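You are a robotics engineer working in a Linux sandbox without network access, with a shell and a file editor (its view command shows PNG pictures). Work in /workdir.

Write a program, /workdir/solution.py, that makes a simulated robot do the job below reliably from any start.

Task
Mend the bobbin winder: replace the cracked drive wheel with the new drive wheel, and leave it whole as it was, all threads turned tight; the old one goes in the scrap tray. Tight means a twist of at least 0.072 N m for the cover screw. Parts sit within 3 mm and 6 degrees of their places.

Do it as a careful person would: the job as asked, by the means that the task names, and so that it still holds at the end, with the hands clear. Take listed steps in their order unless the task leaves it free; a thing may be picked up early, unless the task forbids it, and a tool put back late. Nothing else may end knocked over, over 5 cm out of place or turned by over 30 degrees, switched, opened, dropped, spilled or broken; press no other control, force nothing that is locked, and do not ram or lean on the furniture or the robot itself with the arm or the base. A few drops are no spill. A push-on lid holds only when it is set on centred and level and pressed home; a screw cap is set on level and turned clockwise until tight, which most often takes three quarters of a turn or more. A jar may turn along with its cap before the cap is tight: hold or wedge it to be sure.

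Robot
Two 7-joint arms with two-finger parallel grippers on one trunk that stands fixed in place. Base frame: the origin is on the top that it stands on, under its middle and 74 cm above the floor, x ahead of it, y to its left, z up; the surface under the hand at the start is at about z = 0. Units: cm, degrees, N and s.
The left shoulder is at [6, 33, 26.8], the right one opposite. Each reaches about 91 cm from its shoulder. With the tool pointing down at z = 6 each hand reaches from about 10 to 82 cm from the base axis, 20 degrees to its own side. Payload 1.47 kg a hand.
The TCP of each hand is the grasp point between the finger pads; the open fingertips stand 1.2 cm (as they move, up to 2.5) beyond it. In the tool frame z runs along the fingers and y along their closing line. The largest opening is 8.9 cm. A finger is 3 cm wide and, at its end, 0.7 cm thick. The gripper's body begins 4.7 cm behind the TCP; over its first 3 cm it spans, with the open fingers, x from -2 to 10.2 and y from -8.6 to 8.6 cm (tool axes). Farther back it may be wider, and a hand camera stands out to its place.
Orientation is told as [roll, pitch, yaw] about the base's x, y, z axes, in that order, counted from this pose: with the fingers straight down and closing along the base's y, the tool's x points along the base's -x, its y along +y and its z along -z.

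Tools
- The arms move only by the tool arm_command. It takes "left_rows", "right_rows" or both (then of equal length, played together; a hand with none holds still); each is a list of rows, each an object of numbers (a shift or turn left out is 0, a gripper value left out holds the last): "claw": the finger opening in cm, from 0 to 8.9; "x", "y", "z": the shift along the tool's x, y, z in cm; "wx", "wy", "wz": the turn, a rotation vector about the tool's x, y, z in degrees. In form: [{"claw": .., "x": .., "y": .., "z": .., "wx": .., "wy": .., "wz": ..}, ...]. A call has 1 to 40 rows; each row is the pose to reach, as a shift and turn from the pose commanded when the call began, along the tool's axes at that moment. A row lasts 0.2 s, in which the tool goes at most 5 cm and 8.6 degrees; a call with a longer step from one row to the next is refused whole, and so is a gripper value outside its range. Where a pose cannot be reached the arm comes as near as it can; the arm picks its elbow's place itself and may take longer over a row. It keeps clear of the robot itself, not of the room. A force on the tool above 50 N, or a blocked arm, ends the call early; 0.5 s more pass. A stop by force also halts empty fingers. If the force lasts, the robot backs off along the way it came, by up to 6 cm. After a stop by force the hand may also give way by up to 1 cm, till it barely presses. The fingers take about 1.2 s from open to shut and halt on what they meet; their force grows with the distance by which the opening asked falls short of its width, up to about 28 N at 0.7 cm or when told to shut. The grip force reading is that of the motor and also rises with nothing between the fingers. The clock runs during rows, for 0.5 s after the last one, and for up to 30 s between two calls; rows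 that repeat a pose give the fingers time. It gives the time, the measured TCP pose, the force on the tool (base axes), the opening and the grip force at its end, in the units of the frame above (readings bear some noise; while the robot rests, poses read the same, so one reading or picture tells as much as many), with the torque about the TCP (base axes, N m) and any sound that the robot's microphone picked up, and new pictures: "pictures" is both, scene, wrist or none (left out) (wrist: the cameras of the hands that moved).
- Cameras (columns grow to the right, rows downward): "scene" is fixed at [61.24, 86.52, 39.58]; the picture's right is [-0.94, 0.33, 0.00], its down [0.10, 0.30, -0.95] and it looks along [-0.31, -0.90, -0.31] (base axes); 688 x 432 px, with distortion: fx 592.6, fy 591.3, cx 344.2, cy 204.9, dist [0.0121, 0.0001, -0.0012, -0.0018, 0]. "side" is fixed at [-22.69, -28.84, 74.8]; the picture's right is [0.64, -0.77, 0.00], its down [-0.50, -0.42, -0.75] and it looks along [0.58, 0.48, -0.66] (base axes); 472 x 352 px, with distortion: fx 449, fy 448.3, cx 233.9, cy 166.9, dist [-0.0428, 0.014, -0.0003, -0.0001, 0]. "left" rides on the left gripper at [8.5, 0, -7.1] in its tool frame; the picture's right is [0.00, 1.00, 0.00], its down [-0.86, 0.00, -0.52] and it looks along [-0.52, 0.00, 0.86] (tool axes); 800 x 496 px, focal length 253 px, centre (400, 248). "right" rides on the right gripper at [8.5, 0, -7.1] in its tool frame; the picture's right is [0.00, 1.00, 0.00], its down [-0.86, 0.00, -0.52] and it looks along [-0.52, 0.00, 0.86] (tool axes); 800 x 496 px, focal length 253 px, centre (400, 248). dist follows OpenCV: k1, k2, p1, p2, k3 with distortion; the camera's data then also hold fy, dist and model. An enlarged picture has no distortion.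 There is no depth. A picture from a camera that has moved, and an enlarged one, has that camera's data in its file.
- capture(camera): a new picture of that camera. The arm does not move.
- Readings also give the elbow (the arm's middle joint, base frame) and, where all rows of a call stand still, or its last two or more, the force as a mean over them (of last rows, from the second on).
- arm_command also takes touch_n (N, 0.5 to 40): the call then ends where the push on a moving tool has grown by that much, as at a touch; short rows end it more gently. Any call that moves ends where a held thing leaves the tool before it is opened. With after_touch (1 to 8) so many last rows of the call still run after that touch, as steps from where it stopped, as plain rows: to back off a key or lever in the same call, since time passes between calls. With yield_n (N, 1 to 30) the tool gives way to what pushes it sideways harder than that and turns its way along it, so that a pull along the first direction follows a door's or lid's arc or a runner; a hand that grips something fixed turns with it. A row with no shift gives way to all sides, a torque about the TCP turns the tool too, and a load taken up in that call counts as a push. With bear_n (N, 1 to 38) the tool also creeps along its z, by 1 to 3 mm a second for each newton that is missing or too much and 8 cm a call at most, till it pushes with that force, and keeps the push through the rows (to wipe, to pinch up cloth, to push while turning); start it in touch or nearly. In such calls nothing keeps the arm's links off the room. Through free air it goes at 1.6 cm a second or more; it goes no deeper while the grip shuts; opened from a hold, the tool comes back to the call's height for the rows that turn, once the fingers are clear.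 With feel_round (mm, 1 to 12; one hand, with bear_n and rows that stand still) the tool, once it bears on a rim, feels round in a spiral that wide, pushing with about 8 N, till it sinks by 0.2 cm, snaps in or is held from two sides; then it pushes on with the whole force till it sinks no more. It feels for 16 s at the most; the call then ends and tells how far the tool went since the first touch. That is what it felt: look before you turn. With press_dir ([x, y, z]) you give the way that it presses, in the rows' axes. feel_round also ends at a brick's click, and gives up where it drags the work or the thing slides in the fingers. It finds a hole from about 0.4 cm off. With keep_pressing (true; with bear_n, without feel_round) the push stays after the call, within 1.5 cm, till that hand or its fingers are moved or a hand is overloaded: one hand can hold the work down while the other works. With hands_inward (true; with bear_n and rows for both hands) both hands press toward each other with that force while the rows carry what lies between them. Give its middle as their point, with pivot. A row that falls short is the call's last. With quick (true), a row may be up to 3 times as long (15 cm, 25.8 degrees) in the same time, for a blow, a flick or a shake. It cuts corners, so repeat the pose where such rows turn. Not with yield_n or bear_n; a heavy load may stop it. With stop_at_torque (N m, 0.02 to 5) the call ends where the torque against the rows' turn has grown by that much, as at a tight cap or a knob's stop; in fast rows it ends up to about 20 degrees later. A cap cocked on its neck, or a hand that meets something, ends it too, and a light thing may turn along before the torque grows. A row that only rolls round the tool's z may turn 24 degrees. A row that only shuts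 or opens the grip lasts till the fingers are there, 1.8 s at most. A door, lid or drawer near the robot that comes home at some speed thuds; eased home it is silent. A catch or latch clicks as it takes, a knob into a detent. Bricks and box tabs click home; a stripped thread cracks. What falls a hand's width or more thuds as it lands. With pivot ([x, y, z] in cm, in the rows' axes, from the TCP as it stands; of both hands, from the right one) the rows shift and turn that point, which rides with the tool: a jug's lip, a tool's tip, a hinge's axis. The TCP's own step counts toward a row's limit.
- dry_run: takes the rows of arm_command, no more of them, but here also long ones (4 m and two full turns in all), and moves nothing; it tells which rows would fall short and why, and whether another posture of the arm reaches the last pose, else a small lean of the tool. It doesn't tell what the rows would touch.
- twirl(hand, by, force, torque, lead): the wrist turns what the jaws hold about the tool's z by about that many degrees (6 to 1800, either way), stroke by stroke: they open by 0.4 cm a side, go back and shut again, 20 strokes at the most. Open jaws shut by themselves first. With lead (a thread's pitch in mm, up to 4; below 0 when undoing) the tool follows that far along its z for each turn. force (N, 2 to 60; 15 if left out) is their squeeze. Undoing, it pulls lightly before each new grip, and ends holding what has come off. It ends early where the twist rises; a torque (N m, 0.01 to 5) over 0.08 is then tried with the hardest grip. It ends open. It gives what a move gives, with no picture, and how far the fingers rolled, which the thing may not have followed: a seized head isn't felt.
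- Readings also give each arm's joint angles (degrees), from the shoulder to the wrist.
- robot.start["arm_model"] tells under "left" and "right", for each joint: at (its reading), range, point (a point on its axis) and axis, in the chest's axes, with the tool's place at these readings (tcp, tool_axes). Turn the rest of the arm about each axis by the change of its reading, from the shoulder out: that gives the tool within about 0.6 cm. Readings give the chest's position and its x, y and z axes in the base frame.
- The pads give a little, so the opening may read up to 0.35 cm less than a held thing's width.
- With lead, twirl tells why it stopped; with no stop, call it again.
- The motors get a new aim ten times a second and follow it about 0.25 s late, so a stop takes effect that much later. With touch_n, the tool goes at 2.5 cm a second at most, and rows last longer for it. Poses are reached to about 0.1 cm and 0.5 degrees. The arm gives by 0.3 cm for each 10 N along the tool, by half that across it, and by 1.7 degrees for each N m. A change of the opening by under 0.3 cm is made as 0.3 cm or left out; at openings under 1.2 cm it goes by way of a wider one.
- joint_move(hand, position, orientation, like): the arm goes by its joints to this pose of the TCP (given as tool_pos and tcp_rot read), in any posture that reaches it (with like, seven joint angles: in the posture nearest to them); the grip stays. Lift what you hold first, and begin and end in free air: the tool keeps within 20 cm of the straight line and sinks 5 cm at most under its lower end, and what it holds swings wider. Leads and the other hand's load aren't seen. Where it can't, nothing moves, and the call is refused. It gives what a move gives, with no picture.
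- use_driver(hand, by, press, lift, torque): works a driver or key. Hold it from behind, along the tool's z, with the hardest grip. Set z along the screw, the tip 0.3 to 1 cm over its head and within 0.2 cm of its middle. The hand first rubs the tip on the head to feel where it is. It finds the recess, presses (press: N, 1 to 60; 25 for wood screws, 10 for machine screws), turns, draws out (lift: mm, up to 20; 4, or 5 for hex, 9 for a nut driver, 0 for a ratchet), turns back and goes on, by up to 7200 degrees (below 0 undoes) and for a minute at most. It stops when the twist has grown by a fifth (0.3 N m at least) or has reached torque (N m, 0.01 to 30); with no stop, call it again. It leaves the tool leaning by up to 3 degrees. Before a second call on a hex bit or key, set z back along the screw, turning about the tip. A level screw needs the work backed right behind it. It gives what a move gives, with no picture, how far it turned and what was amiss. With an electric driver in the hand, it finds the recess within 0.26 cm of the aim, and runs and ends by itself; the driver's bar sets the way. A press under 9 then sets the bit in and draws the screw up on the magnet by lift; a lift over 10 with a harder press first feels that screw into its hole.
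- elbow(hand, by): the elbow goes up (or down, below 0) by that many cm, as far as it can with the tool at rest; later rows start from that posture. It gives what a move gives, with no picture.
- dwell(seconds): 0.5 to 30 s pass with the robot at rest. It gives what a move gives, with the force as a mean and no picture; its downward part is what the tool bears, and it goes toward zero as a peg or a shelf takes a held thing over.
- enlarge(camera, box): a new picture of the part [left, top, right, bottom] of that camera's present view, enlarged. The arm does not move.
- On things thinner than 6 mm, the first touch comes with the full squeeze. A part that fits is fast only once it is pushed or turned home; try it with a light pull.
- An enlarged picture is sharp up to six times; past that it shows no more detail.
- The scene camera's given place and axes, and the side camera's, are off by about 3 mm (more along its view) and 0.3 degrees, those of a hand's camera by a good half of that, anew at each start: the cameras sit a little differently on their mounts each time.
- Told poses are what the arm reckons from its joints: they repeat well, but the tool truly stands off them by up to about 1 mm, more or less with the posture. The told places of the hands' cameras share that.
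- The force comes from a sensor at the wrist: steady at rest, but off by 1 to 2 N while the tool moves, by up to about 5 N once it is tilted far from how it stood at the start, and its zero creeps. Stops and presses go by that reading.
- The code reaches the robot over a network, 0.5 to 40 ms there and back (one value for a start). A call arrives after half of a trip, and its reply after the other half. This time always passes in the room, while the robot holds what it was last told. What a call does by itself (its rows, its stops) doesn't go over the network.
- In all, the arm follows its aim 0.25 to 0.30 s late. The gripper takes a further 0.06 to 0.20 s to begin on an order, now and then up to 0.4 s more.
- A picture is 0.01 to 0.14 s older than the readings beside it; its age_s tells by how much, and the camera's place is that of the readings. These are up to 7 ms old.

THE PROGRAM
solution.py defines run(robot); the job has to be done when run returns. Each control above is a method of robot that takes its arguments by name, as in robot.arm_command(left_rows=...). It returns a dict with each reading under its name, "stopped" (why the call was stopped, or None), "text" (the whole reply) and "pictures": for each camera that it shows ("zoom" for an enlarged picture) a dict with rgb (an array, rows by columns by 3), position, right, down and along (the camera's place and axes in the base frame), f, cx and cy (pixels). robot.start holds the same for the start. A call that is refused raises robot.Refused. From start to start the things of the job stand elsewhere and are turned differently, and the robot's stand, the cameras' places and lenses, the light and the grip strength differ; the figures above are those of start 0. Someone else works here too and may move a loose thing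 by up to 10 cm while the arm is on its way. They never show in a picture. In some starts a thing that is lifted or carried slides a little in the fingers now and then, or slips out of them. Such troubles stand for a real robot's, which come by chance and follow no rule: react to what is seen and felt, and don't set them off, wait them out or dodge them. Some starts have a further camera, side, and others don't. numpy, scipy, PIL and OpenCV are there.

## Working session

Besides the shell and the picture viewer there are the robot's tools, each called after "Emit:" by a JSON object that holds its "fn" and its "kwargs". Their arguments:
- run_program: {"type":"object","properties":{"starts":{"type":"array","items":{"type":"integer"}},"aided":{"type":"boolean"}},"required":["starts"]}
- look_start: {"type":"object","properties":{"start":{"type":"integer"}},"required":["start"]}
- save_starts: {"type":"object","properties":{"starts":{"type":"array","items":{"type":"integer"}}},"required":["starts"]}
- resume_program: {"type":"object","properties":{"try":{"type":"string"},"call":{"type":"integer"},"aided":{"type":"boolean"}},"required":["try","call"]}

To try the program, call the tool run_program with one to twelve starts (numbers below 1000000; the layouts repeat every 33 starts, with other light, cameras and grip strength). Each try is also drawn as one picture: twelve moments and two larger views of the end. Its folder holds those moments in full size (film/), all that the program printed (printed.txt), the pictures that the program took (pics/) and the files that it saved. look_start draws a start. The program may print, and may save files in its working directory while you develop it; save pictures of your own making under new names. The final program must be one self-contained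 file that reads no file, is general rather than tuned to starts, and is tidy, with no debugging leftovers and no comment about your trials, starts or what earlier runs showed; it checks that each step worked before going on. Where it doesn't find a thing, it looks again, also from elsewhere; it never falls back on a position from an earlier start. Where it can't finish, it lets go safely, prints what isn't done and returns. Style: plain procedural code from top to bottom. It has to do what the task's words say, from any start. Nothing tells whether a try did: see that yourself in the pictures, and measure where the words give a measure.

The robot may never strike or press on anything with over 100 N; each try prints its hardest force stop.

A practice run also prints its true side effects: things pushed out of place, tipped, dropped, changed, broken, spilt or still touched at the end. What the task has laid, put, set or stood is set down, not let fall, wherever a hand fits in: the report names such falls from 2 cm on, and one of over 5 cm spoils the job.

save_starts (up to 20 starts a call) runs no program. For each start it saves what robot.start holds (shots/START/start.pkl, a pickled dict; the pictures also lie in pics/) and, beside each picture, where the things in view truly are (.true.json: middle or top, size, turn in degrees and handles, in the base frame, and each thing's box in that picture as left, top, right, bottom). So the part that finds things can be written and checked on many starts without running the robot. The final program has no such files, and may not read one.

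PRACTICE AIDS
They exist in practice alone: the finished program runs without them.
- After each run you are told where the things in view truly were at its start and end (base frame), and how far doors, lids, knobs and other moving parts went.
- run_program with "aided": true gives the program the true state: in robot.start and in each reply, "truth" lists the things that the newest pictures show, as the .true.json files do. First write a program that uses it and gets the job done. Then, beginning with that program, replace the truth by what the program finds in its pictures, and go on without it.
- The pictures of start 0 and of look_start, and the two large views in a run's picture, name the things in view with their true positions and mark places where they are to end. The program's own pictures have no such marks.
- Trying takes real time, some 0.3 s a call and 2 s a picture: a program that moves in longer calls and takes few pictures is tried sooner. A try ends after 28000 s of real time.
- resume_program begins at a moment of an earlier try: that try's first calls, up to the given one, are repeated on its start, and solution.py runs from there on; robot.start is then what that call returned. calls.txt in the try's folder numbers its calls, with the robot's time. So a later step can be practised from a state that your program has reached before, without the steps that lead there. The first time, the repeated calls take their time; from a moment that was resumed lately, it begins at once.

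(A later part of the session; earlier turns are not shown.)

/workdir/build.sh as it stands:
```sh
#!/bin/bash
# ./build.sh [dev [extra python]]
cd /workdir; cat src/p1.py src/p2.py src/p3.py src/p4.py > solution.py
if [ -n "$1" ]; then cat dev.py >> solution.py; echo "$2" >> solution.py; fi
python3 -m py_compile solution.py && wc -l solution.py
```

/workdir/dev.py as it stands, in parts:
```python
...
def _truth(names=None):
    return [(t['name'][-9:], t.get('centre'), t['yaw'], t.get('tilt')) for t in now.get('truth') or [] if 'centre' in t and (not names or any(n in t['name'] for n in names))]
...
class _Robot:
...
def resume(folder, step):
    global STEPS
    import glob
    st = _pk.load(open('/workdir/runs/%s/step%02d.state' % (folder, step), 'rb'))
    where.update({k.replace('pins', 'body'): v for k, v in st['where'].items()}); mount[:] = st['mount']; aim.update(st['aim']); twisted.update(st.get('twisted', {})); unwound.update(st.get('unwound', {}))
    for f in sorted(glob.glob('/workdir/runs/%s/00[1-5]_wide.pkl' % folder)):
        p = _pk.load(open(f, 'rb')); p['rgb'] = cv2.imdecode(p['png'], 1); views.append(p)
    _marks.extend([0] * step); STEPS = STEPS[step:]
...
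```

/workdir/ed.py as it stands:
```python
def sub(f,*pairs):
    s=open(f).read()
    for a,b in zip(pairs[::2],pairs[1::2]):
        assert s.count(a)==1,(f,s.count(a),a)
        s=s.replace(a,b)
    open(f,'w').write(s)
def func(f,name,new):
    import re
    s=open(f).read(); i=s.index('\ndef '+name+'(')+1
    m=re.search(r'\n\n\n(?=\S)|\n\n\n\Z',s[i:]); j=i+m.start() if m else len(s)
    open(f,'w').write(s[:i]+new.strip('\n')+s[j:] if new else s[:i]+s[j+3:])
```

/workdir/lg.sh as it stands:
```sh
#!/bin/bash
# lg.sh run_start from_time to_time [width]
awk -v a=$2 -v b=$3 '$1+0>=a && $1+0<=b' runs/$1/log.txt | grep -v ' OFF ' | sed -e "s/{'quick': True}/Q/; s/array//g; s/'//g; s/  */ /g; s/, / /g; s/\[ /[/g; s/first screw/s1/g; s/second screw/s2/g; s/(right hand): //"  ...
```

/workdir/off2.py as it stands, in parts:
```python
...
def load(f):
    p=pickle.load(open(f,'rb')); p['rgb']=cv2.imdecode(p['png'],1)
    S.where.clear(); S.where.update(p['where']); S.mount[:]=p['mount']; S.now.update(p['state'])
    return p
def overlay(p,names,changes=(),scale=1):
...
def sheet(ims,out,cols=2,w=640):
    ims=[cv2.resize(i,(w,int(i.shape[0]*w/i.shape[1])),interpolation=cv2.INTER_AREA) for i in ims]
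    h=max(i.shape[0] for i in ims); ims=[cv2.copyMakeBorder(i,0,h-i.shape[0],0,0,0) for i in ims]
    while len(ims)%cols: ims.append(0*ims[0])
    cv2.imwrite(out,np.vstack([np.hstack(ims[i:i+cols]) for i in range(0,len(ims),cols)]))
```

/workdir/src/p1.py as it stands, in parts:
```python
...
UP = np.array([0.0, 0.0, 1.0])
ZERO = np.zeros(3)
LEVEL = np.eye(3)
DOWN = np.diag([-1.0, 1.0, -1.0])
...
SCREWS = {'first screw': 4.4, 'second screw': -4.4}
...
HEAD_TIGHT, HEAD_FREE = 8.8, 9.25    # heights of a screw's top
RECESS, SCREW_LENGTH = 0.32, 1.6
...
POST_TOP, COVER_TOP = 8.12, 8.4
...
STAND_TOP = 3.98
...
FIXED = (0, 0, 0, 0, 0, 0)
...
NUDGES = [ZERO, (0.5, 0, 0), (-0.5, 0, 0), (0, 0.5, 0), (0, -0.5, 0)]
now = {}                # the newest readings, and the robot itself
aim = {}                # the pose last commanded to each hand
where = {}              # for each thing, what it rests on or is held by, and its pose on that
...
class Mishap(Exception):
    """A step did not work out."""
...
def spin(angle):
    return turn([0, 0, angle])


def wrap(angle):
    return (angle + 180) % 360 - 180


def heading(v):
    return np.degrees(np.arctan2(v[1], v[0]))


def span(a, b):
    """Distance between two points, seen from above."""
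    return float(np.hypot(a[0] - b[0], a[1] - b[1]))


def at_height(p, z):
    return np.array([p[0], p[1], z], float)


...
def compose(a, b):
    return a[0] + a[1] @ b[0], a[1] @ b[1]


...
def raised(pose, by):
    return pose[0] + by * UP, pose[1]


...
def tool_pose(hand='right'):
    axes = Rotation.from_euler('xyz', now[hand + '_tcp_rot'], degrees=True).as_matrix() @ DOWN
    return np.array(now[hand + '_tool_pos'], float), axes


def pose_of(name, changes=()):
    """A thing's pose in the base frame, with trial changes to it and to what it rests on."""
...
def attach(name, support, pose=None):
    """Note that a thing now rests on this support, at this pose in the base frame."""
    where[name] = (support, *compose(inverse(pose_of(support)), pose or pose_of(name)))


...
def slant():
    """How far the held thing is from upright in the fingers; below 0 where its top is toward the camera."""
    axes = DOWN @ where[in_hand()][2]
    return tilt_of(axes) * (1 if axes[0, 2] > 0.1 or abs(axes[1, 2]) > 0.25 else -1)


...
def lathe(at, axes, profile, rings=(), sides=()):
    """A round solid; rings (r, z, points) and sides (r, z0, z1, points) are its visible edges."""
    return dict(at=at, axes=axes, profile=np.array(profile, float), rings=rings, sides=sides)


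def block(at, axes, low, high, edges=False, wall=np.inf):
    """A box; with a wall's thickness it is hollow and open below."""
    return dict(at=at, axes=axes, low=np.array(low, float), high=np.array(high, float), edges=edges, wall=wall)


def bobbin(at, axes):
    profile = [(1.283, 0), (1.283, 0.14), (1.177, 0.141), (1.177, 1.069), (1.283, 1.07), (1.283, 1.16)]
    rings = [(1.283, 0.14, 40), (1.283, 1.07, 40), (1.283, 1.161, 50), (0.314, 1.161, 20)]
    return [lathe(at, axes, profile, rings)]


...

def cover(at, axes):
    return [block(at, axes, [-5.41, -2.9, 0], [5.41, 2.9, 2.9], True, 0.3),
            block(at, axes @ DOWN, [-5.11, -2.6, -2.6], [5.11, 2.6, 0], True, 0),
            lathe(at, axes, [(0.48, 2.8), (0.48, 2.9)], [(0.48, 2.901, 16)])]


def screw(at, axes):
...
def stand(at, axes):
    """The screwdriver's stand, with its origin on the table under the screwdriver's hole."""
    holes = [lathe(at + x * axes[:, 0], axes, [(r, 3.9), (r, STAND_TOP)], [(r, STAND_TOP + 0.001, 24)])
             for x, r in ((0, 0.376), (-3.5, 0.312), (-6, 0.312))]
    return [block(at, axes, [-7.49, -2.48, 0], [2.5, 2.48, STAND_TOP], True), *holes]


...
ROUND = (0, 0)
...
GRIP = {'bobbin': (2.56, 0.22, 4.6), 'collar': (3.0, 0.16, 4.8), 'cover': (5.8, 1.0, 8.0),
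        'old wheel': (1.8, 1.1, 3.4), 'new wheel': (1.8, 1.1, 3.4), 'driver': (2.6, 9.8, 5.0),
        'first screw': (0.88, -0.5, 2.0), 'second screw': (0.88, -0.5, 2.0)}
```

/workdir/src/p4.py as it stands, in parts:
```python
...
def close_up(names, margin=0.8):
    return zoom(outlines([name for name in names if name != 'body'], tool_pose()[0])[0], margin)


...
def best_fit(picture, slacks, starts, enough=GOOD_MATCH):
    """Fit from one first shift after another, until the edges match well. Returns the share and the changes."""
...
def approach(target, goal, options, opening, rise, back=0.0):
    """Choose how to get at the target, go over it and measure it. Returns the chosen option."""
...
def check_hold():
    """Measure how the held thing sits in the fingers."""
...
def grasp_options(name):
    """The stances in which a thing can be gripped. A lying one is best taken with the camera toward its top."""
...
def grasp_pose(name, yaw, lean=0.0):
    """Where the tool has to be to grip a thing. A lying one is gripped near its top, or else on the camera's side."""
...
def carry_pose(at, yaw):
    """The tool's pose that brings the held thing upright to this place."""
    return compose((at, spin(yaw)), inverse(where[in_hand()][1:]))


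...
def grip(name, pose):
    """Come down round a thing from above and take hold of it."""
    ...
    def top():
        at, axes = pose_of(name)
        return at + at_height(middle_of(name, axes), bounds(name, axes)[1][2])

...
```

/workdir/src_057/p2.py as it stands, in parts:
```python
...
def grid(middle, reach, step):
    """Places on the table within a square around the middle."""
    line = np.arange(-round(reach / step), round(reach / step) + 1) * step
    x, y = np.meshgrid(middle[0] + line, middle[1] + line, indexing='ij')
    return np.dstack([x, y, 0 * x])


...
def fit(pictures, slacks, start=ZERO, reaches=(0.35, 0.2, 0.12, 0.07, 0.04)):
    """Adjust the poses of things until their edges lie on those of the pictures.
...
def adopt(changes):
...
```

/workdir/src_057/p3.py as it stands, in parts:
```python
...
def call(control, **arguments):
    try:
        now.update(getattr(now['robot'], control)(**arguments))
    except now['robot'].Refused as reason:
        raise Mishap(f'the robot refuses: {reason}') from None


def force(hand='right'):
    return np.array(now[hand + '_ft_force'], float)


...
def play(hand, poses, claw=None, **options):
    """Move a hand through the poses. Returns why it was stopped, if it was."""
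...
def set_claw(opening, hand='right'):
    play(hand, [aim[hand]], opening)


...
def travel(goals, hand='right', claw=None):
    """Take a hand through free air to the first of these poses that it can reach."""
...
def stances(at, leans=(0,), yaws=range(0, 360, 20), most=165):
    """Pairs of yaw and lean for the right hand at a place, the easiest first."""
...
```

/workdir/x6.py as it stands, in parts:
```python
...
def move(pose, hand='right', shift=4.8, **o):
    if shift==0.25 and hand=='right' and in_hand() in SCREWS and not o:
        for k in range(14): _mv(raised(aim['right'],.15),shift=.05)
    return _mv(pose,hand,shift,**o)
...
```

```bash
cd /workdir; for r in 063_start99 064_start99; do grep -c TRIAL runs/$r/log.txt; grep -h "^VARS" runs/$r/solution.py | cut -c1-300; grep TRIAL runs/$r/log.txt | sed 's/.*TRIAL //; s/"//g; s/, / /g; s/0\././g; s/[a-z0-9]*: //g' | cut -c1-150 | head -40; done
```

```text
12
VARS=[{}, {'tilt':2.5}]
{{2.5} [[-.14 .29] [-.06 .05]] [[-.08 .06] [-.06 .06]] [.51 .46] .5 -2.9 [[2 2] [.05 .11] 2] [[0 0] [.12 .11] 2]}
{{2.5} [[.08 -.06] [.06 -.19]] [[-.01 -.12] [.01 -.12]] [.32 .34] .1 .2 [[2 2] [.05 .15] 2] [[2 2] [.05 .05] 2]}
{{2.5} [[-.05 .16] [-.03 .07]] [[.03 .01] [.06 .01]] [.31 .44] .8 -1.6 [[2 2] [.11 .12] 2] [[0 31] [.12 .15] 2]}
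{{} [[.04 .16] [-.06 .02]] [[.01 .1] [.0 .1]] [.36 .35] .4 -.2 [[0 0] [.12 .11] 0] [[0 0] [.18 .11] 0]}
{{} [[.06 -.02] [.02 -.11]] [[.07 .01] [.06 .01]] [.33 .32] .3 .1 [[0 0] [.12 .11] 0] [[0 0] [.12 .05] 0]}
{{2.5} [[-.11 .05] [-.05 -.1]] [[-.02 -.01] [.04 -.01]] [.48 .45] .5 -2.0 [[2 2] [.05 .05] 2] [[0 0] [.05 .05] 2]}
{{2.5} [[.02 .13] [-.09 -.01]] [[-.01 -.01] [-.02 -.01]] [.26 .24] .2 .1 [[2 2] [.05 .18] 2] [[2 2] [.05 .05] 2]}
{{} [[-.08 -.02] [-.07 -.08]] [[-.03 -.05] [-.04 -.05]] [.46 .43] .6 -2.6 [[0 0] [.05 .05] 0] [[0 0] [.05 .05] 0]}
{{} [[.13 .1] [.09 -.06]] [[.07 -.03] [.07 -.03]] [.3 .28] .2 .0 [[0 0] [.05 .05] 0] [[0 0] [.05 .05] 0]}
{{} [[-.18 .06] [-.14 -.09]] [[-.09 -.05] [-.07 -.05]] [.28 .35] .3 .2 [[0 0] [.15 .15] 0] [[0 0] [.05 .05] 0]}
{{2.5} [[.11 .08] [.11 -.04]] [[.0 -.01] [.02 -.01]] [.29 .29] .9 -.5 [[2 2] [.15 .15] 2] [[2 2] [.16 .1] 2]}
{{} [[.02 .03] [.05 -.08]] [[-.03 .03] [-.04 .03]] [.36 .34] 1.4 .2 [[0 0] [.05 .05] 0] [[9 0] [.4 .18] 0]}
1
VARS=[{'from':.08,'how':'row','to':.65,'shift':1}]
{0 [.02 -.07] [-.04 -.03] .1 [.64 .64] .1 -.2 [[0 0] [.05 .05] 0] [[0 10] [.15 .63] 0]}
```

```bash
cd /workdir && python3 - <<'E'
import glob,re
tot=0;rows=[]
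for d in sorted(glob.glob('runs/0[3-5]*')):
    try: t=open(d+'/log.txt').read()
    except: continue
    if 'STEP None survey' not in t: continue
    steps=len(re.findall('STEP',t)); sl=re.findall(r'MISHAP.*the (.*) slipped',t); dr=len(re.findall('DROP',t))
    rows.append((d[5:],steps,sl,dr))
print(len(rows), [ (r[0],r[1],r[2]) for r in rows if r[2] and not r[3]])
print(sum(1 for r in rows if not r[3] and r[1]>=17))
E
```

```text
86 [('032_start10', 17, ['new wheel', 'cover']), ('032_start13', 8, ['cover']), ('032_start2', 5, ['driver']), ('034_start16', 17, ['cover']), ('034_start6', 11, ['new wheel', 'cover']), ('044_start27', 16, ['collar']), ('058_start95', 18, ['collar'])]
44
```

```bash
cd /workdir && cat > x8.py <<'E'
resume('058_start98', 9)
def quick_ways():
    slacks = {'winder': (0.2, 0.2, 0.1, 0.5, 0.5, 1), 'body': FIXED, 'cover': (0.1, 0.05, 0.03, 0.3, 0.7, 0.5)}
    share, changes = best_fit(close_up(['cover']), slacks, 0.4 * np.array(NUDGES), 0.85)
    at, axes = pose_of('winder', changes)
    posts = [at + axes @ [x, 0, POST_TOP] for x in SCREWS.values()]
    out=[]
    for name in SCREWS:
        head, axes = pose_of(name, changes)
        out.append(min((post - head + SCREW_LENGTH * axes[:, 2] for post in posts), key=np.linalg.norm))
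    adopt({'winder': changes['winder'] * (1, 1, 0, 0, 0, 1)})
    return np.array(out)
def P(t, look=True):
    if look: call('capture', camera='right')
    print(t, now['right_tool_pos'][2], now['right_ft_force'], now['right_width'], [(x[1],x[3]) for x in _truth(['cover'])] if look else '', (now['stopped'] or '')[30:60])
def lower_cover(goal):
    move(raised(goal, 1.15), shift=0.2)
    for count in range(5):
        ways=quick_ways(); way=ways.mean(0)
        line = pose_of('first screw')[0] - pose_of('second screw')[0]
        swing = wrap(heading(line + ways[0] - ways[1]) - heading(line))
        if span(way,ZERO)<.05 and abs(swing)<.6 and way[2]>-.35: break
        over = aim['right'][0] + way + 0.18 * UP, spin(swing * (abs(swing) > 0.3)) @ aim['right'][1]
        play('right', [raised(aim['right'], 0.4)] + [raised(over, z) for z in (0.5, 0.5, 0.3, 0.15, 0)])
    for k in range(7):
        move(raised(aim['right'], -.17), shift=.04); P(k)
        if force()[2]>12: break
    set_claw(8); move(raised(aim['right'],6)); P('free')
    raise SystemExit
E
./build.sh dev "$(cat x8.py)"
```

```text
1940 solution.py
```

Emit:
{"fn": "resume_program", "kwargs": {"try": "058_start98", "call": 429, "aided": true}}

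```text
start 98: the program ran to its end; ended at 550 s after 137 calls; force stops 0; side effects: none; picture: runs/068_start98/film.png
truly, at the start (base frame, cm): bobbin winder middle [23.7, -20.1, 5.5], turned -96.0 degrees; new drive wheel middle [44.8, -17.6, 1.1], turned -48.0 degrees; wheel cover middle [24.0, -17.1, 6.9], turned -96.0 degrees; bobbin middle [24.0, -17.1, 10.0], turned -96.0 degrees; cover screw middle [24.4, -12.8, 8.0], turned -96.0 degrees; cover screw middle [23.5, -21.5, 8.0], turned -96.0 degrees; bobbin collar middle [24.0, -17.1, 9.0], turned -96.0 degrees; scrap top [23.4, 9.6, 0.4], turned -59.0 degrees; leaflet middle [59.4, -7.5, 13.3], turned -55.0 degrees; cross screwdriver middle [52.3, -31.7, 7.8], turned -48.0 degrees; scrap tray middle [23.4, 9.6, 1.1], turned -59.0 degrees
truly, at the end (base frame, cm): bobbin winder middle [23.4, -20.3, 5.5], turned -95.0 degrees; new drive wheel middle [23.7, -17.3, 6.9], turned 39.0 degrees; wheel cover middle [23.5, -17.2, 7.5], turned -91.0 degrees; bobbin middle [32.0, -2.2, 0.6], turned -96.0 degrees; cover screw middle [23.4, -12.7, 8.1], turned 17.0 degrees; cover screw middle [23.4, -21.1, 8.9], turned -24.0 degrees; bobbin collar middle [36.8, -21.0, 0.5], turned 39.0 degrees; cracked drive wheel middle [23.3, 9.7, 1.5], turned -76.0 degrees; scrap top [23.4, 9.7, 0.4], turned -60.0 degrees; scrap tray middle [23.4, 9.7, 1.1], turned -60.0 degrees; cross screwdriver middle [52.3, -31.7, 7.8], turned -48.0 degrees; leaflet middle [59.4, -7.5, 13.3], turned -55.0 degrees
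Trying again: the right hand was stopped on its way: the arm fell short.
  t 446.3 step 9
0 10.88 [-0.2, 0.0, -0.5] 5.8 [([23.7, -17.3, 7.9], 0), ([24.0, -12.8, 9.0], 0), ([23.3, -21.2, 8.9], 1)] 
1 10.84 [-0.2, 0.7, 2.3] 5.8 [([23.7, -17.4, 7.8], 0), ([24.0, -12.9, 8.9], 0), ([23.3, -21.3, 8.9], 1)] 
2 10.8 [-1.8, -1.3, 7.8] 5.8 [([23.7, -17.4, 7.8], 1), ([24.1, -12.9, 8.8], 1), ([23.3, -21.3, 8.9], 2)] 
3 10.74 [-0.5, -1.6, 8.6] 5.8 [([23.8, -17.3, 7.8], 1), ([24.1, -12.9, 8.7], 1), ([23.3, -21.2, 8.9], 2)] 
4 10.64 [-4.2, 5.2, 8.5] 5.8 [([23.7, -17.1, 7.7], 2), ([23.9, -12.5, 8.7], 9), ([23.4, -21.0, 8.9], 3)] 
5 10.66 [-7.6, 4.1, 13.6] 5.8 [([23.7, -17.1, 7.7], 1), ([23.9, -12.5, 8.7], 8), ([23.3, -21.0, 8.9], 2)] 
free 16.01 [-0.2, 0.2, 0.0] 7.95 [([23.5, -17.2, 7.5], 6), ([23.4, -12.7, 8.1], 6), ([23.4, -21.1, 8.9], 8)]
```

```bash
cd /workdir && cp -r src src_068; cat off2.py; grep STEP runs/058_start99/log.txt | cut -c1-60; ls runs/067_start98/film | head -30; ls shots | tr '\n' ' '; python3 -c "
import json;d=json.load(open('shots/0/pics/000_scene.true.json'));print(d)" | cut -c1-2500
```

```text
"""offline helpers for the dev layer's pkl files"""
import pickle, cv2, numpy as np, importlib.util, os, sys, glob
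src=''.join(open(f'/workdir/src/p{i}.py').read() for i in (1,2,3,4))
import types; S=types.ModuleType('S'); exec(compile(src,'S','exec'),S.__dict__)
np.set_printoptions(precision=2, suppress=True, linewidth=200)
def load(f):
    p=pickle.load(open(f,'rb')); p['rgb']=cv2.imdecode(p['png'],1)
    S.where.clear(); S.where.update(p['where']); S.mount[:]=p['mount']; S.now.update(p['state'])
    return p
def overlay(p,names,changes=(),scale=1):
    im=cv2.resize(p['rgb'][...,::-1].copy(),None,fx=scale,fy=scale,interpolation=cv2.INTER_CUBIC)
    cam=S.camera(p); names=[n for n in names if n in S.SHAPE]
    if names:
        pts,_,_=S.outlines(names,cam['eye'],changes)
        solids=[s for n in S.where if n in S.SHAPE for s in S.SHAPE[n](*S.pose_of(n,changes))]
        ok=S.visible(solids+p['fingers'],pts,cam)
        for x,y in S.project(cam,pts[ok]): cv2.circle(im,(int(round((x+.5)*scale-.5)),int(round((y+.5)*scale-.5))),1,(255,0,255),-1)
    return im
def truth(p,key): return [t for t in p.get('truth') or [] if key in t['name'] and 'centre' in t]
def sheet(ims,out,cols=2,w=640):
    ims=[cv2.resize(i,(w,int(i.shape[0]*w/i.shape[1])),interpolation=cv2.INTER_AREA) for i in ims]
    h=max(i.shape[0] for i in ims); ims=[cv2.copyMakeBorder(i,0,h-i.shape[0],0,0,0) for i in ims]
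    while len(ims)%cols: ims.append(0*ims[0])
    cv2.imwrite(out,np.vstack([np.hstack(ims[i:i+cols]) for i in range(0,len(ims),cols)]))
   0.0 #0 STEP None survey ()
  13.9 #11 STEP None calibrate ()
  26.1 #24 STEP bobbin park ()
  71.7 #43 STEP collar park ()
 116.7 #83 STEP None undo ('first screw',)
 204.8 #125 STEP None undo ('second screw',)
 290.4 #167 STEP cover park ()
 309.8 #186 STEP old wheel scrap ()
 333.8 #209 STEP new wheel seat ()
 356.8 #234 STEP cover seat ()
 421.0 #322 STEP None run_in ('first screw',)
 509.4 #364 STEP None run_in ('second screw',)
 595.3 #406 STEP driver tighten ('first screw',)
 622.2 #430 STEP driver tighten ('second screw',)
 640.0 #449 STEP driver seat ()
 652.3 #462 STEP collar seat ()
 672.5 #487 STEP None press_collar ()
 686.7 #501 STEP bobbin seat ()
00_444s.png
01_444s.png
02_468s.png
03_468s.png
04_468s.png
05_468s.png
06_493s.png
07_493s.png
08_493s.png
09_493s.png
10_506s.png
11_506s.png
0 1 10 11 12 13 14 15 16 18 2 20 21 22 23 24 25 26 27 28 29 3 30 31 32 4 5 50 6 7 8 9 {'time_s': 0.0, 'things': [{'name': 'bobbin winder', 'centre': [18.6, 1.2, 5.5], 'size': [20.0, 12.0, 11.0], 'yaw': -88.0, 'tilt': 0, 'foot_top_z': [0.0, 11.0], 'box': [360, 177, 476, 272]}, {'name': 'new drive wheel', 'centre': [41.3, 9.1, 1.1], 'size': [4.4, 4.4, 2.1], 'yaw': -4.0, 'tilt': 0, 'foot_top_z': [0.0, 2.1], 'box': [282, 272, 313, 293]}, {'name': 'wheel cover', 'centre': [18.5, 4.2, 6.9], 'size': [10.8, 5.8, 2.9], 'yaw': -88.0, 'tilt': 0, 'foot_top_z': [5.5, 8.4], 'box': [393, 196, 456, 237]}, {'name': 'bobbin', 'centre': [18.5, 4.2, 10.0], 'size': [2.6, 2.4, 1.1], 'yaw': -88.0, 'tilt': 0, 'foot_top_z': [9.4, 10.5], 'box': [416, 192, 432, 203]}, {'name': 'cover screw', 'centre': [18.4, 8.6, 8.0], 'size': [0.9, 0.9, 1.6], 'yaw': -88.0, 'tilt':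 0, 'foot_top_z': [7.2, 8.8], 'box': [434, 212, 440, 216]}, {'name': 'bobbin collar', 'centre': [18.5, 4.2, 9.0], 'size': [3.0, 2.9, 0.9], 'yaw': -88.0, 'tilt': 0, 'foot_top_z': [8.5, 9.4], 'box': [414, 200, 433, 209]}, {'name': 'scrap', 'top': [35.8, 27.7, 0.4], 'size': [10.4, 8.4], 'yaw': -109.0}, {'name': 'leaflet', 'centre': [56.7, 11.9, 13.3], 'size': [42.0, 19.3, 26.5], 'yaw': -93.0, 'tilt': 0, 'foot_top_z': [0.0, 26.5], 'box': [105, 97, 295, 424]}, {'name': 'scrap tray', 'centre': [35.8, 27.7, 1.1], 'size': [11.0, 9.0, 2.2], 'yaw': -109.0, 'tilt': 0, 'foot_top_z': [0.0, 2.2], 'box': [343, 306, 423, 368]}, {'name': 'cross screwdriver', 'centre': [34.1, -24.1, 7.8], 'size': [2.6, 2.6, 14.6], 'yaw': -90.0, 'tilt': 1, 'foot_top_z': [0.5, 15.1], 'box': [280, 138, 295, 194]}]}
```

View /workdir/start0/pics/000_scene.png

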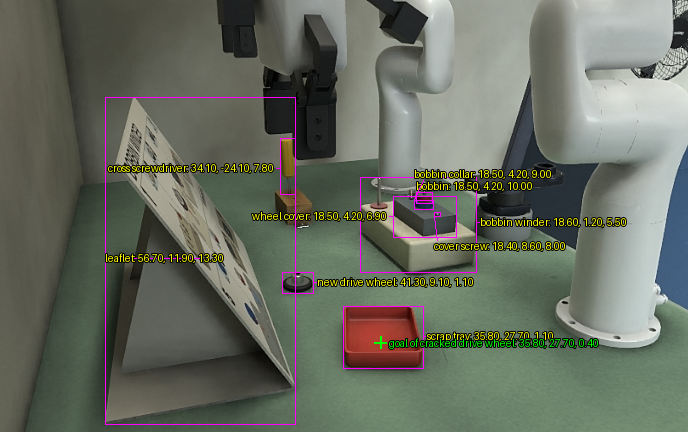

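```bash
cd /workdir && python3 - <<'E'
from ed import *
func('src/p1.py','cover','''
def cover(at, axes):
    holes = [hole(at + axes @ [x, 0, 2.9], axes, r) for x, r in ((0, 0.48), (-4.4, 0.31), (4.4, 0.31))]
    return [block(at, axes, [-5.41, -2.9, 0], [5.41, 2.9, 2.9], True, 0.3),
            block(at, axes @ DOWN, [-5.11, -2.6, -2.6], [5.11, 2.6, 0], True, 0), *holes]
''')
sub('src/p1.py','''    holes = [lathe(at + x * axes[:, 0], axes, [(r, 3.9), (r, STAND_TOP)], [(r, STAND_TOP + 0.001, 24)])
             for x, r in ((0, 0.376), (-3.5, 0.312), (-6, 0.312))]
''','''    holes = [hole(at + axes @ [x, 0, STAND_TOP], axes, r) for x, r in ((0, 0.376), (-3.5, 0.312), (-6, 0.312))]
''','''def bobbin(at, axes):''','''def hole(at, axes, r):
    """The rim of a hole in a level face."""
    return lathe(at, axes, [(r, -0.1), (r, 0)], [(r, 0.001, 20)])


def bobbin(at, axes):''',"(0.88, -0.5, 2.0), 'second screw': (0.88, -0.5, 2.0)","(0.88, -0.6, 2.0), 'second screw': (0.88, -0.6, 2.0)")
E
cat > x8.py <<'E'
resume('058_start99', 10)
def T(name):
    call('capture', camera='right'); at=pose_of(name)[0]
    s=[x for x in _truth(['cover screw'])]
    return min(s,key=lambda x:span(x[1],at))[1::2] if s else None
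def insert(name, support, place, entry):
    def goal(yaw, _):
        return carry_pose(compose(pose_of(support), (np.array(place), LEVEL))[0], yaw)
    option = approach(support, goal, lambda: stances(pose_of(support)[0]), GRIP[name][2], 6.0, -0.08 * slant())
    travel([raised(goal(*option), 2.0)])
    check_hold()
    at, axes = goal(*option); hs=[]
    for aside in sorted(grid(ROUND, 0.24, 0.12).reshape(-1, 3), key=lambda v:np.linalg.norm(v*(1,1.5,0)))[:21]:
        aside=axes@aside
        play('right', [(at_height(aim['right'][0], at[2] + entry+.3), axes), (at + aside + (entry+.3) * UP, axes)])
        move((at + aside-.1*UP, axes), shift=0.1, touch_n=4)
        hs.append((round(float(tool_pose()[0][2]-at[2]),2), round(float(np.hypot(*force()[:2])),1), round(float(force()[2]),1)))
        if tool_pose()[0][2] < at[2] + 0.15:
            a=T(name)
            attach(name, support, compose(pose_of(support), (np.array(place), LEVEL)))
            set_claw(2.0); move(raised(aim['right'],4))
            print(name[0], hs, a, T(name)); return
    raise Mishap(f'the {name} does not go into its hole {hs}')
def fetch(name):
    def goal(yaw, lean): return grasp_pose(name, yaw, lean)
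    option = approach('winder', goal, lambda: grasp_options(name), 2.0, 6.5)
    grip(name, goal(*option))
    move(raised(aim['right'],2.5),shift=.3)
def run(robot):
    now.update(robot.start, robot=_Robot(robot)); now['mishaps']=0
    for k in range(8):
        name=list(SCREWS)[k%2]; now['mishaps']=k//2*2
        fetch(name)
        insert(name,'cover',(SCREWS[name]*np.sign(where['cover'][2][0,0]),0,HEAD_FREE-5.5),.75)
E
./build.sh dev "$(cat x8.py)"
```

```text
1949 solution.py
```

Emit:
{"fn": "resume_program", "kwargs": {"try": "058_start99", "call": 322, "aided": true}}

```text
start 99: the program crashed; ended at 503 s after 60 calls; force stops 0; side effects: bw screw1 is still touched; picture: runs/069_start99/film.png
truly, at the start (base frame, cm): bobbin winder middle [18.6, 1.2, 5.5], turned -88.0 degrees; new drive wheel middle [41.3, 9.1, 1.1], turned -4.0 degrees; wheel cover middle [18.5, 4.2, 6.9], turned -88.0 degrees; bobbin middle [18.5, 4.2, 10.0], turned -88.0 degrees; cover screw middle [18.4, 8.6, 8.0], turned -88.0 degrees; cover screw middle [18.6, -0.2, 8.0], turned -88.0 degrees; bobbin collar middle [18.5, 4.2, 9.0], turned -88.0 degrees; scrap top [35.8, 27.7, 0.4], turned -109.0 degrees; leaflet middle [56.7, 11.9, 13.3], turned -93.0 degrees; cross screwdriver middle [34.1, -24.1, 7.8], turned -90.0 degrees; scrap tray middle [35.8, 27.7, 1.1], turned -109.0 degrees
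truly, at the end (base frame, cm): bobbin winder middle [18.5, 1.2, 5.5], turned -89.0 degrees; new drive wheel middle [18.5, 4.1, 6.9], turned 2.0 degrees; wheel cover middle [18.5, 4.3, 6.9], turned -88.0 degrees; bobbin middle [33.5, 0.2, 0.6], turned -107.0 degrees; cover screw middle [18.4, 8.6, 8.5], turned 19.0 degrees; cover screw middle [19.0, 0.3, 9.2], turned 21.0 degrees; bobbin collar middle [31.5, 9.4, 0.5], turned 97.0 degrees; cracked drive wheel middle [35.8, 27.7, 1.5], turned -96.0 degrees; scrap top [35.8, 27.7, 0.4], turned -109.0 degrees; cross screwdriver middle [34.1, -24.1, 7.8], turned -90.0 degrees; scrap tray middle [35.8, 27.7, 1.1], turned -109.0 degrees; leaflet middle [56.7, 11.9, 13.3], turned -93.0 degrees
Traceback (most recent call last):
  File "solution.py", line 1949, in run
    insert(name,'cover',(SCREWS[name]*np.sign(where['cover'][2][0,0]),0,HEAD_FREE-5.5),.75)
    ~~~~~~^^^^^^^^^^^^^^^^^^^^^^^^^^^^^^^^^^^^^^^^^^^^^^^^^^^^^^^^^^^^^^^^^^^^^^^^^^^^^^^^^
  File "solution.py", line 1938, in insert
    raise Mishap(f'the {name} does not go into its hole {hs}')
<run_path>.Mishap: the first screw does not go into its hole [(0.44, 0.6, 0.2), (0.42, 0.7, 0.4), (0.43, 0.7, 0.2), (0.4, 0.9, 0.2), (0.42, 0.9, 0.2), (0.42, 0.9, 0.5), (0.42, 1.0, 0.2), (0.43, 0.8, 0.1), (0.45, 0.8, 0.3), (0.42, 0.9, 0.3), (0.43, 0.9, 0.7), (0.44, 0.8, 0.4), (0.45, 1.0, 0.2), (0.42, 0.9, 0.5), (0.43, 1.0, 0.4), (0.45, 0.9, 0.4), (0.43, 0.8, 0.3), (0.42, 0.9, 0.5), (0.44, 0.7, 0.6), (0.44, 0.9, 0.4), (0.44, 0.8, 0.5)]
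```

```bash
cd /workdir && ./lg.sh 069_start99 0 445 230 | grep -v "  measured" | head -24; python3 - <<'E'
from off2 import *
fs=sorted(glob.glob('runs/069_start99/*.pkl')); ims=[]
for f in fs:
    p=load(f); g=glob.glob(f[:-4]+'.fit*'); sl,c=pickle.load(open(sorted(g)[0],'rb')); ims.append(overlay(p,list(sl),c))
ims.append(cv2.imread('runs/069_start99/film/'+sorted(os.listdir('runs/069_start99/film'))[-1]))
sheet(ims,'/tmp/v.png',2,800)
E
```

```text
 422.4 #3 r 1 Q [18.52 -0.31 17.7] [0.1 -0.1 -100.2] F [-1.0 0.3 -0.2] T 0.0 w 2.0 el 56 J7 -21 
 422.4 #4 fit 001_winder [0. 0. 0.] {winder: 0.93 new wheel: 0.0 body: 0.98 cover: 0.98 s1: 0.76 s2: 0.73 all: 0.88 count: 357.0} (winder ([0.03 0.1  0.  -0.  0.  0.22])) (cover ([-0.07 0.  0.03 -0.  -0.  0.15])) (s1 ([0.  -0.01 0
 422.4 #4 measured winder True [18.47 4.19 0.08] -88.4 [9.3 9.18] [(in winder [18.5 1.2 5.5] -88.0 0) (ive wheel [18.5 4.1 6.9] 2.0 0) (eel cover [18.5 4.3 7.0] -88.0 0) (bobbin [33.5 0.2 0.6] -107.0 0) (ver screw [18.4 8.6 8.5] 1
 423.6 #6 r 1 Q [18.6 -0.17 14.97] [0.1 -0.2 -100.2] F [-0.6 -0.1 0.1] T 0.01 w 2.0 el 56 J7 -20 
 424.3 #8 r 1 [18.56 -0.17 12.44] [-0.1 0.0 -99.7] F [-0.6 0.2 -0.4] T 0.02 w 2.0 el 56 J7 -20 
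 425.5 #9 r 3 {touch_n: 5} [18.62 -0.21 11.27] [-0.1 0.1 -99.7] F [-0.7 0.1 -0.3] T 0.02 w 2.0 el 56 J7 -20 
 426.8 #10 r 1 [18.59 -0.21 11.25] [-0.2 0.1 -100.2] F [-2.3 0.0 -0.2] T 0.02 w 0.88 el 56 J7 -19 
 429.1 #11 r 9 [18.61 -0.24 13.76] [-0.1 0.1 -100.2] F [-0.7 0.1 -0.2] T 0.02 w 0.88 el 56 J7 -20 (held ([18.61 -0.24 11.89])) 
 430.0 #14 r 1 Q [18.61 -0.21 17.17] [-0.1 0.1 -100.2] F [-0.5 0.1 -0.3] T 0.0 w 0.88 el 56 J7 -21 (held ([18.61 -0.21 15.3 ])) 
 430.0 #15 fit 002_cover [0. 0. 0.] {cover: 0.99 all: 0.99 count: 141.0} (cover ([0.05 0.04 0.  -0.  0.  -0.03]))
 430.0 #15 measured cover True [18.51 4.21 5.54] -88.3 [1.87 9.18] [(eel cover [18.5 4.2 7.0] -88.0 0) (ver screw [18.4 8.6 8.5] 19.0 0) (ver screw [18.6 -0.2 14.4] 29.0 0)]
 430.9 #17 r 1 Q [18.63 -0.15 13.17] [-0.1 0.0 -99.8] F [-0.8 0.2 -0.1] T 0.01 w 0.88 el 56 J7 -20 (held ([18.63 -0.15 11.3 ])) 
 430.9 #18 fit 003_first_screw [0. 0. 0.] {s1: 0.59 all: 0.59 count: 49.0} (s1 ([-0.25 -0.02 0.23 0.22 -0.76 0. ]))
 430.9 #18 fit 003_first_screw [0. 0. -0.3] {s1: 0.57 all: 0.57 count: 47.0} (s1 ([-0.2  -0.02 0.17 0.14 -1.02 0. ]))
 430.9 #18 fit 003_first_screw [0. 0. 0.3] {s1: 0.61 all: 0.61 count: 51.0} (s1 ([-0.38 -0.02 0.37 0.05 -0.19 0. ]))
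 430.9 #18 fit 003_first_screw [0. 0. -0.6] {s1: 0.27 all: 0.27 count: 22.0} (s1 ([-0.02 0.01 -0.53 -0.01 -1.04 -0. ]))
 430.9 #18 fit 003_first_screw [0.4 0. 0. ] {s1: 0.4 all: 0.4 count: 34.0} (s1 ([0.17 -0.02 0.38 0.03 0.57 -0. ]))
 430.9 #18 fit 003_first_screw [0.4 0. -0.3] {s1: 0.55 all: 0.55 count: 46.0} (s1 ([-0.23 -0.02 0.2  0.21 -0.88 0. ]))
 430.9 #18 fit 003_first_screw [0.4 0. 0.3] {s1: 0.39 all: 0.39 count: 32.0} (s1 ([-0.01 -0.01 0.57 -0.04 1.68 0. ]))
 430.9 #18 fit 003_first_screw [0.4 0. -0.6] {s1: 0.58 all: 0.58 count: 48.0} (s1 ([-0.23 -0.02 0.21 0.21 -0.91 0. ]))
 430.9 #18 fit 003_first_screw [-0.4 0. 0. ] {s1: 0.59 all: 0.59 count: 49.0} (s1 ([-0.16 -0.02 0.13 0.17 -1.22 0. ]))
 430.9 #18 fit 003_first_screw [-0.4 0. -0.3] {s1: 0.27 all: 0.27 count: 22.0} (s1 ([-0.07 0.01 -0.57 -0.27 -0.37 -0. ]))
 430.9 #18 fit 003_first_screw [-0.4 0. 0.3] {s1: 0.59 all: 0.59 count: 49.0} (s1 ([-0.25 -0.02 0.22 0.23 -0.74 0. ]))
 430.9 #18 fit 003_first_screw [-0.4 0. -0.6] {s1: 0.27 all: 0.27 count: 22.0} (s1 ([-0.17 0.  -0.68 -0.22 -1.79 -0. ]))
```

View /tmp/v.png

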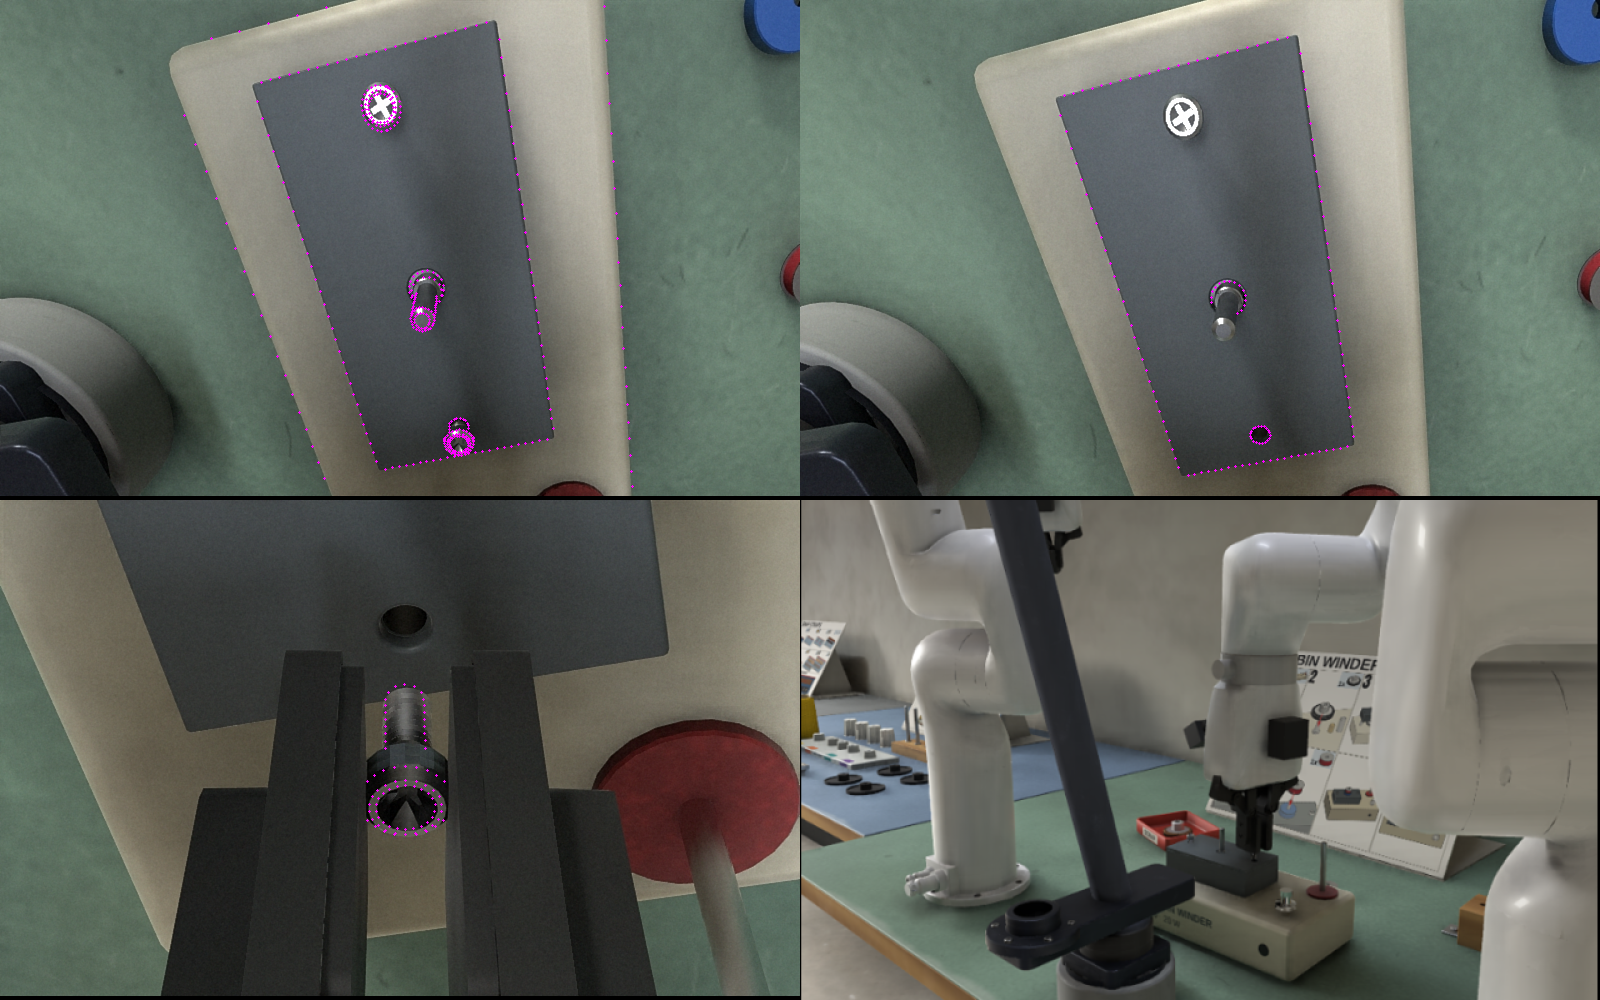

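```bash
cd /workdir && python3 - <<'E'
from off2 import *
p=load('runs/069_start99/003_first_screw.pkl'); n='first screw'
print(S.where[n][1])
c,s=S.fit([p],{n:(.1,.1,.1,2,6,0)}); print(c,s)
a=overlay(p,[n],c,4)[640:1400,1300:1940]; b=overlay(p,[],c,4)[640:1400,1300:1940]
b=np.uint8(255*(b/255.)**.6)
cv2.imwrite('/tmp/v.png',np.hstack([a,b]))
E
```

```text
[-0.    0.    1.87]
{'first screw': array([-0.03,  0.  , -0.03,  1.04, -1.76,  0.  ])} {'first screw': np.float64(0.6746987951807228), 'all': np.float64(0.6746987951807228), 'count': np.int64(56)}
```

View /tmp/v.png

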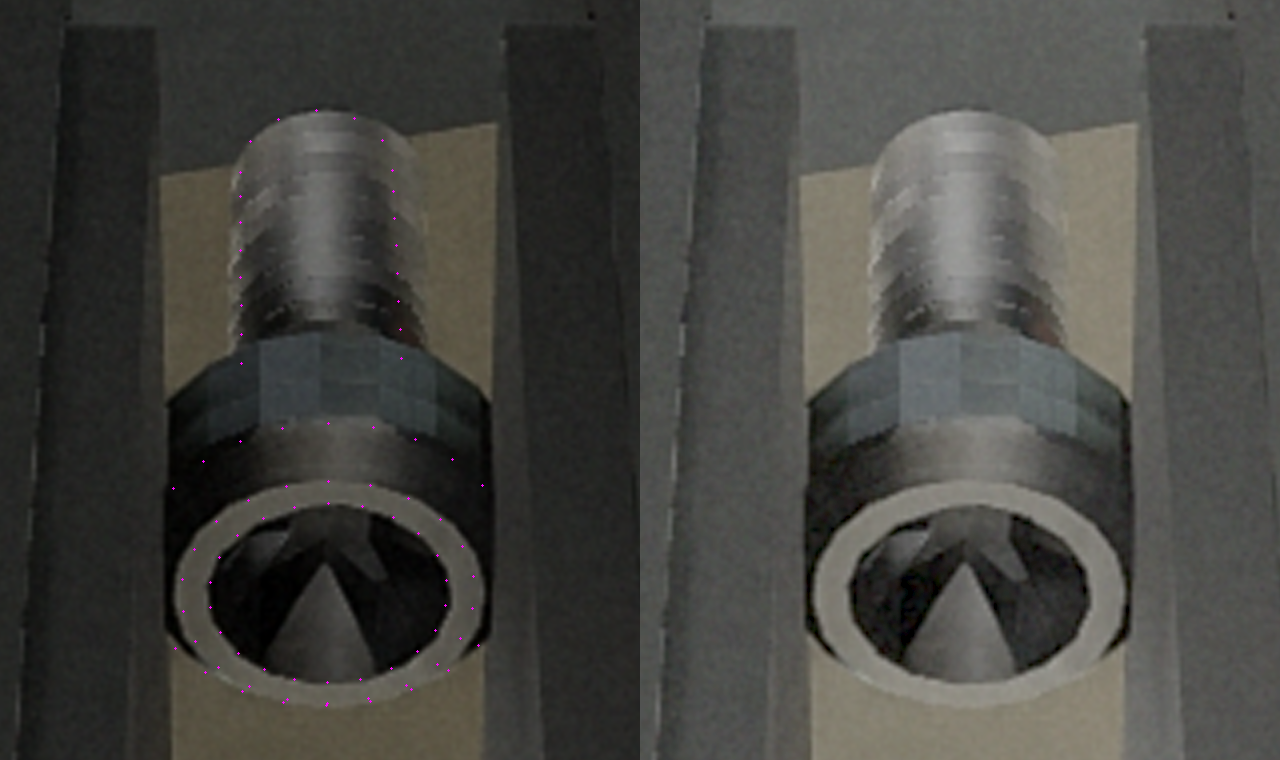

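```bash
cd /workdir && python3 - <<'E'
from ed import *
func('src/p1.py','screw','''
def screw(at, axes):
    """A screw, with its origin in the middle of the head's top."""
    profile = [(0.24, -SCREW_LENGTH), (0.24, -0.391), (0.44, -0.39), (0.44, -0.1), (0.35, 0)]
    rings = [(0.44, -0.39, 20), (0.44, -0.1, 20), (0.35, 0.001, 22), (0.28, 0.001, 22), (0.24, -SCREW_LENGTH, 20)]
    return [lathe(at, axes, profile, rings, [(0.44, -0.35, -0.12, 4), (0.24, -1.5, -0.5, 10)])]
''')
from off2 import *
p=load('runs/069_start99/003_first_screw.pkl'); n='first screw'
for sl in [(.1,.1,.1,2,6,0),(.1,.1,.1,.01,.01,0),(.6,.1,.6,.01,.01,0)]:
  c,s=S.fit([p],{n:sl}); print(c,s)
a=overlay(p,[n],c,4)[640:1400,1300:1940]
p=load('runs/069_start99/003_first_screw.pkl'); b=overlay(p,['cover'],(),4)[140:900,1300:1940]
b=np.uint8(255*(b/255.)**.6)
cv2.imwrite('/tmp/v.png',np.hstack([a,b]))
E
```

```text
{'first screw': array([-0.03,  0.  , -0.02, -0.28, -2.98, -0.  ])} {'first screw': np.float64(0.7555555555555555), 'all': np.float64(0.7555555555555555), 'count': np.int64(68)}
{'first screw': array([-0.  ,  0.01, -0.06, -0.  , -0.  ,  0.  ])} {'first screw': np.float64(0.6206896551724138), 'all': np.float64(0.6206896551724138), 'count': np.int64(54)}
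{'first screw': array([ 0.23,  0.  , -0.29,  0.  , -0.  ,  0.  ])} {'first screw': np.float64(0.7241379310344828), 'all': np.float64(0.7241379310344828), 'count': np.int64(63)}
```

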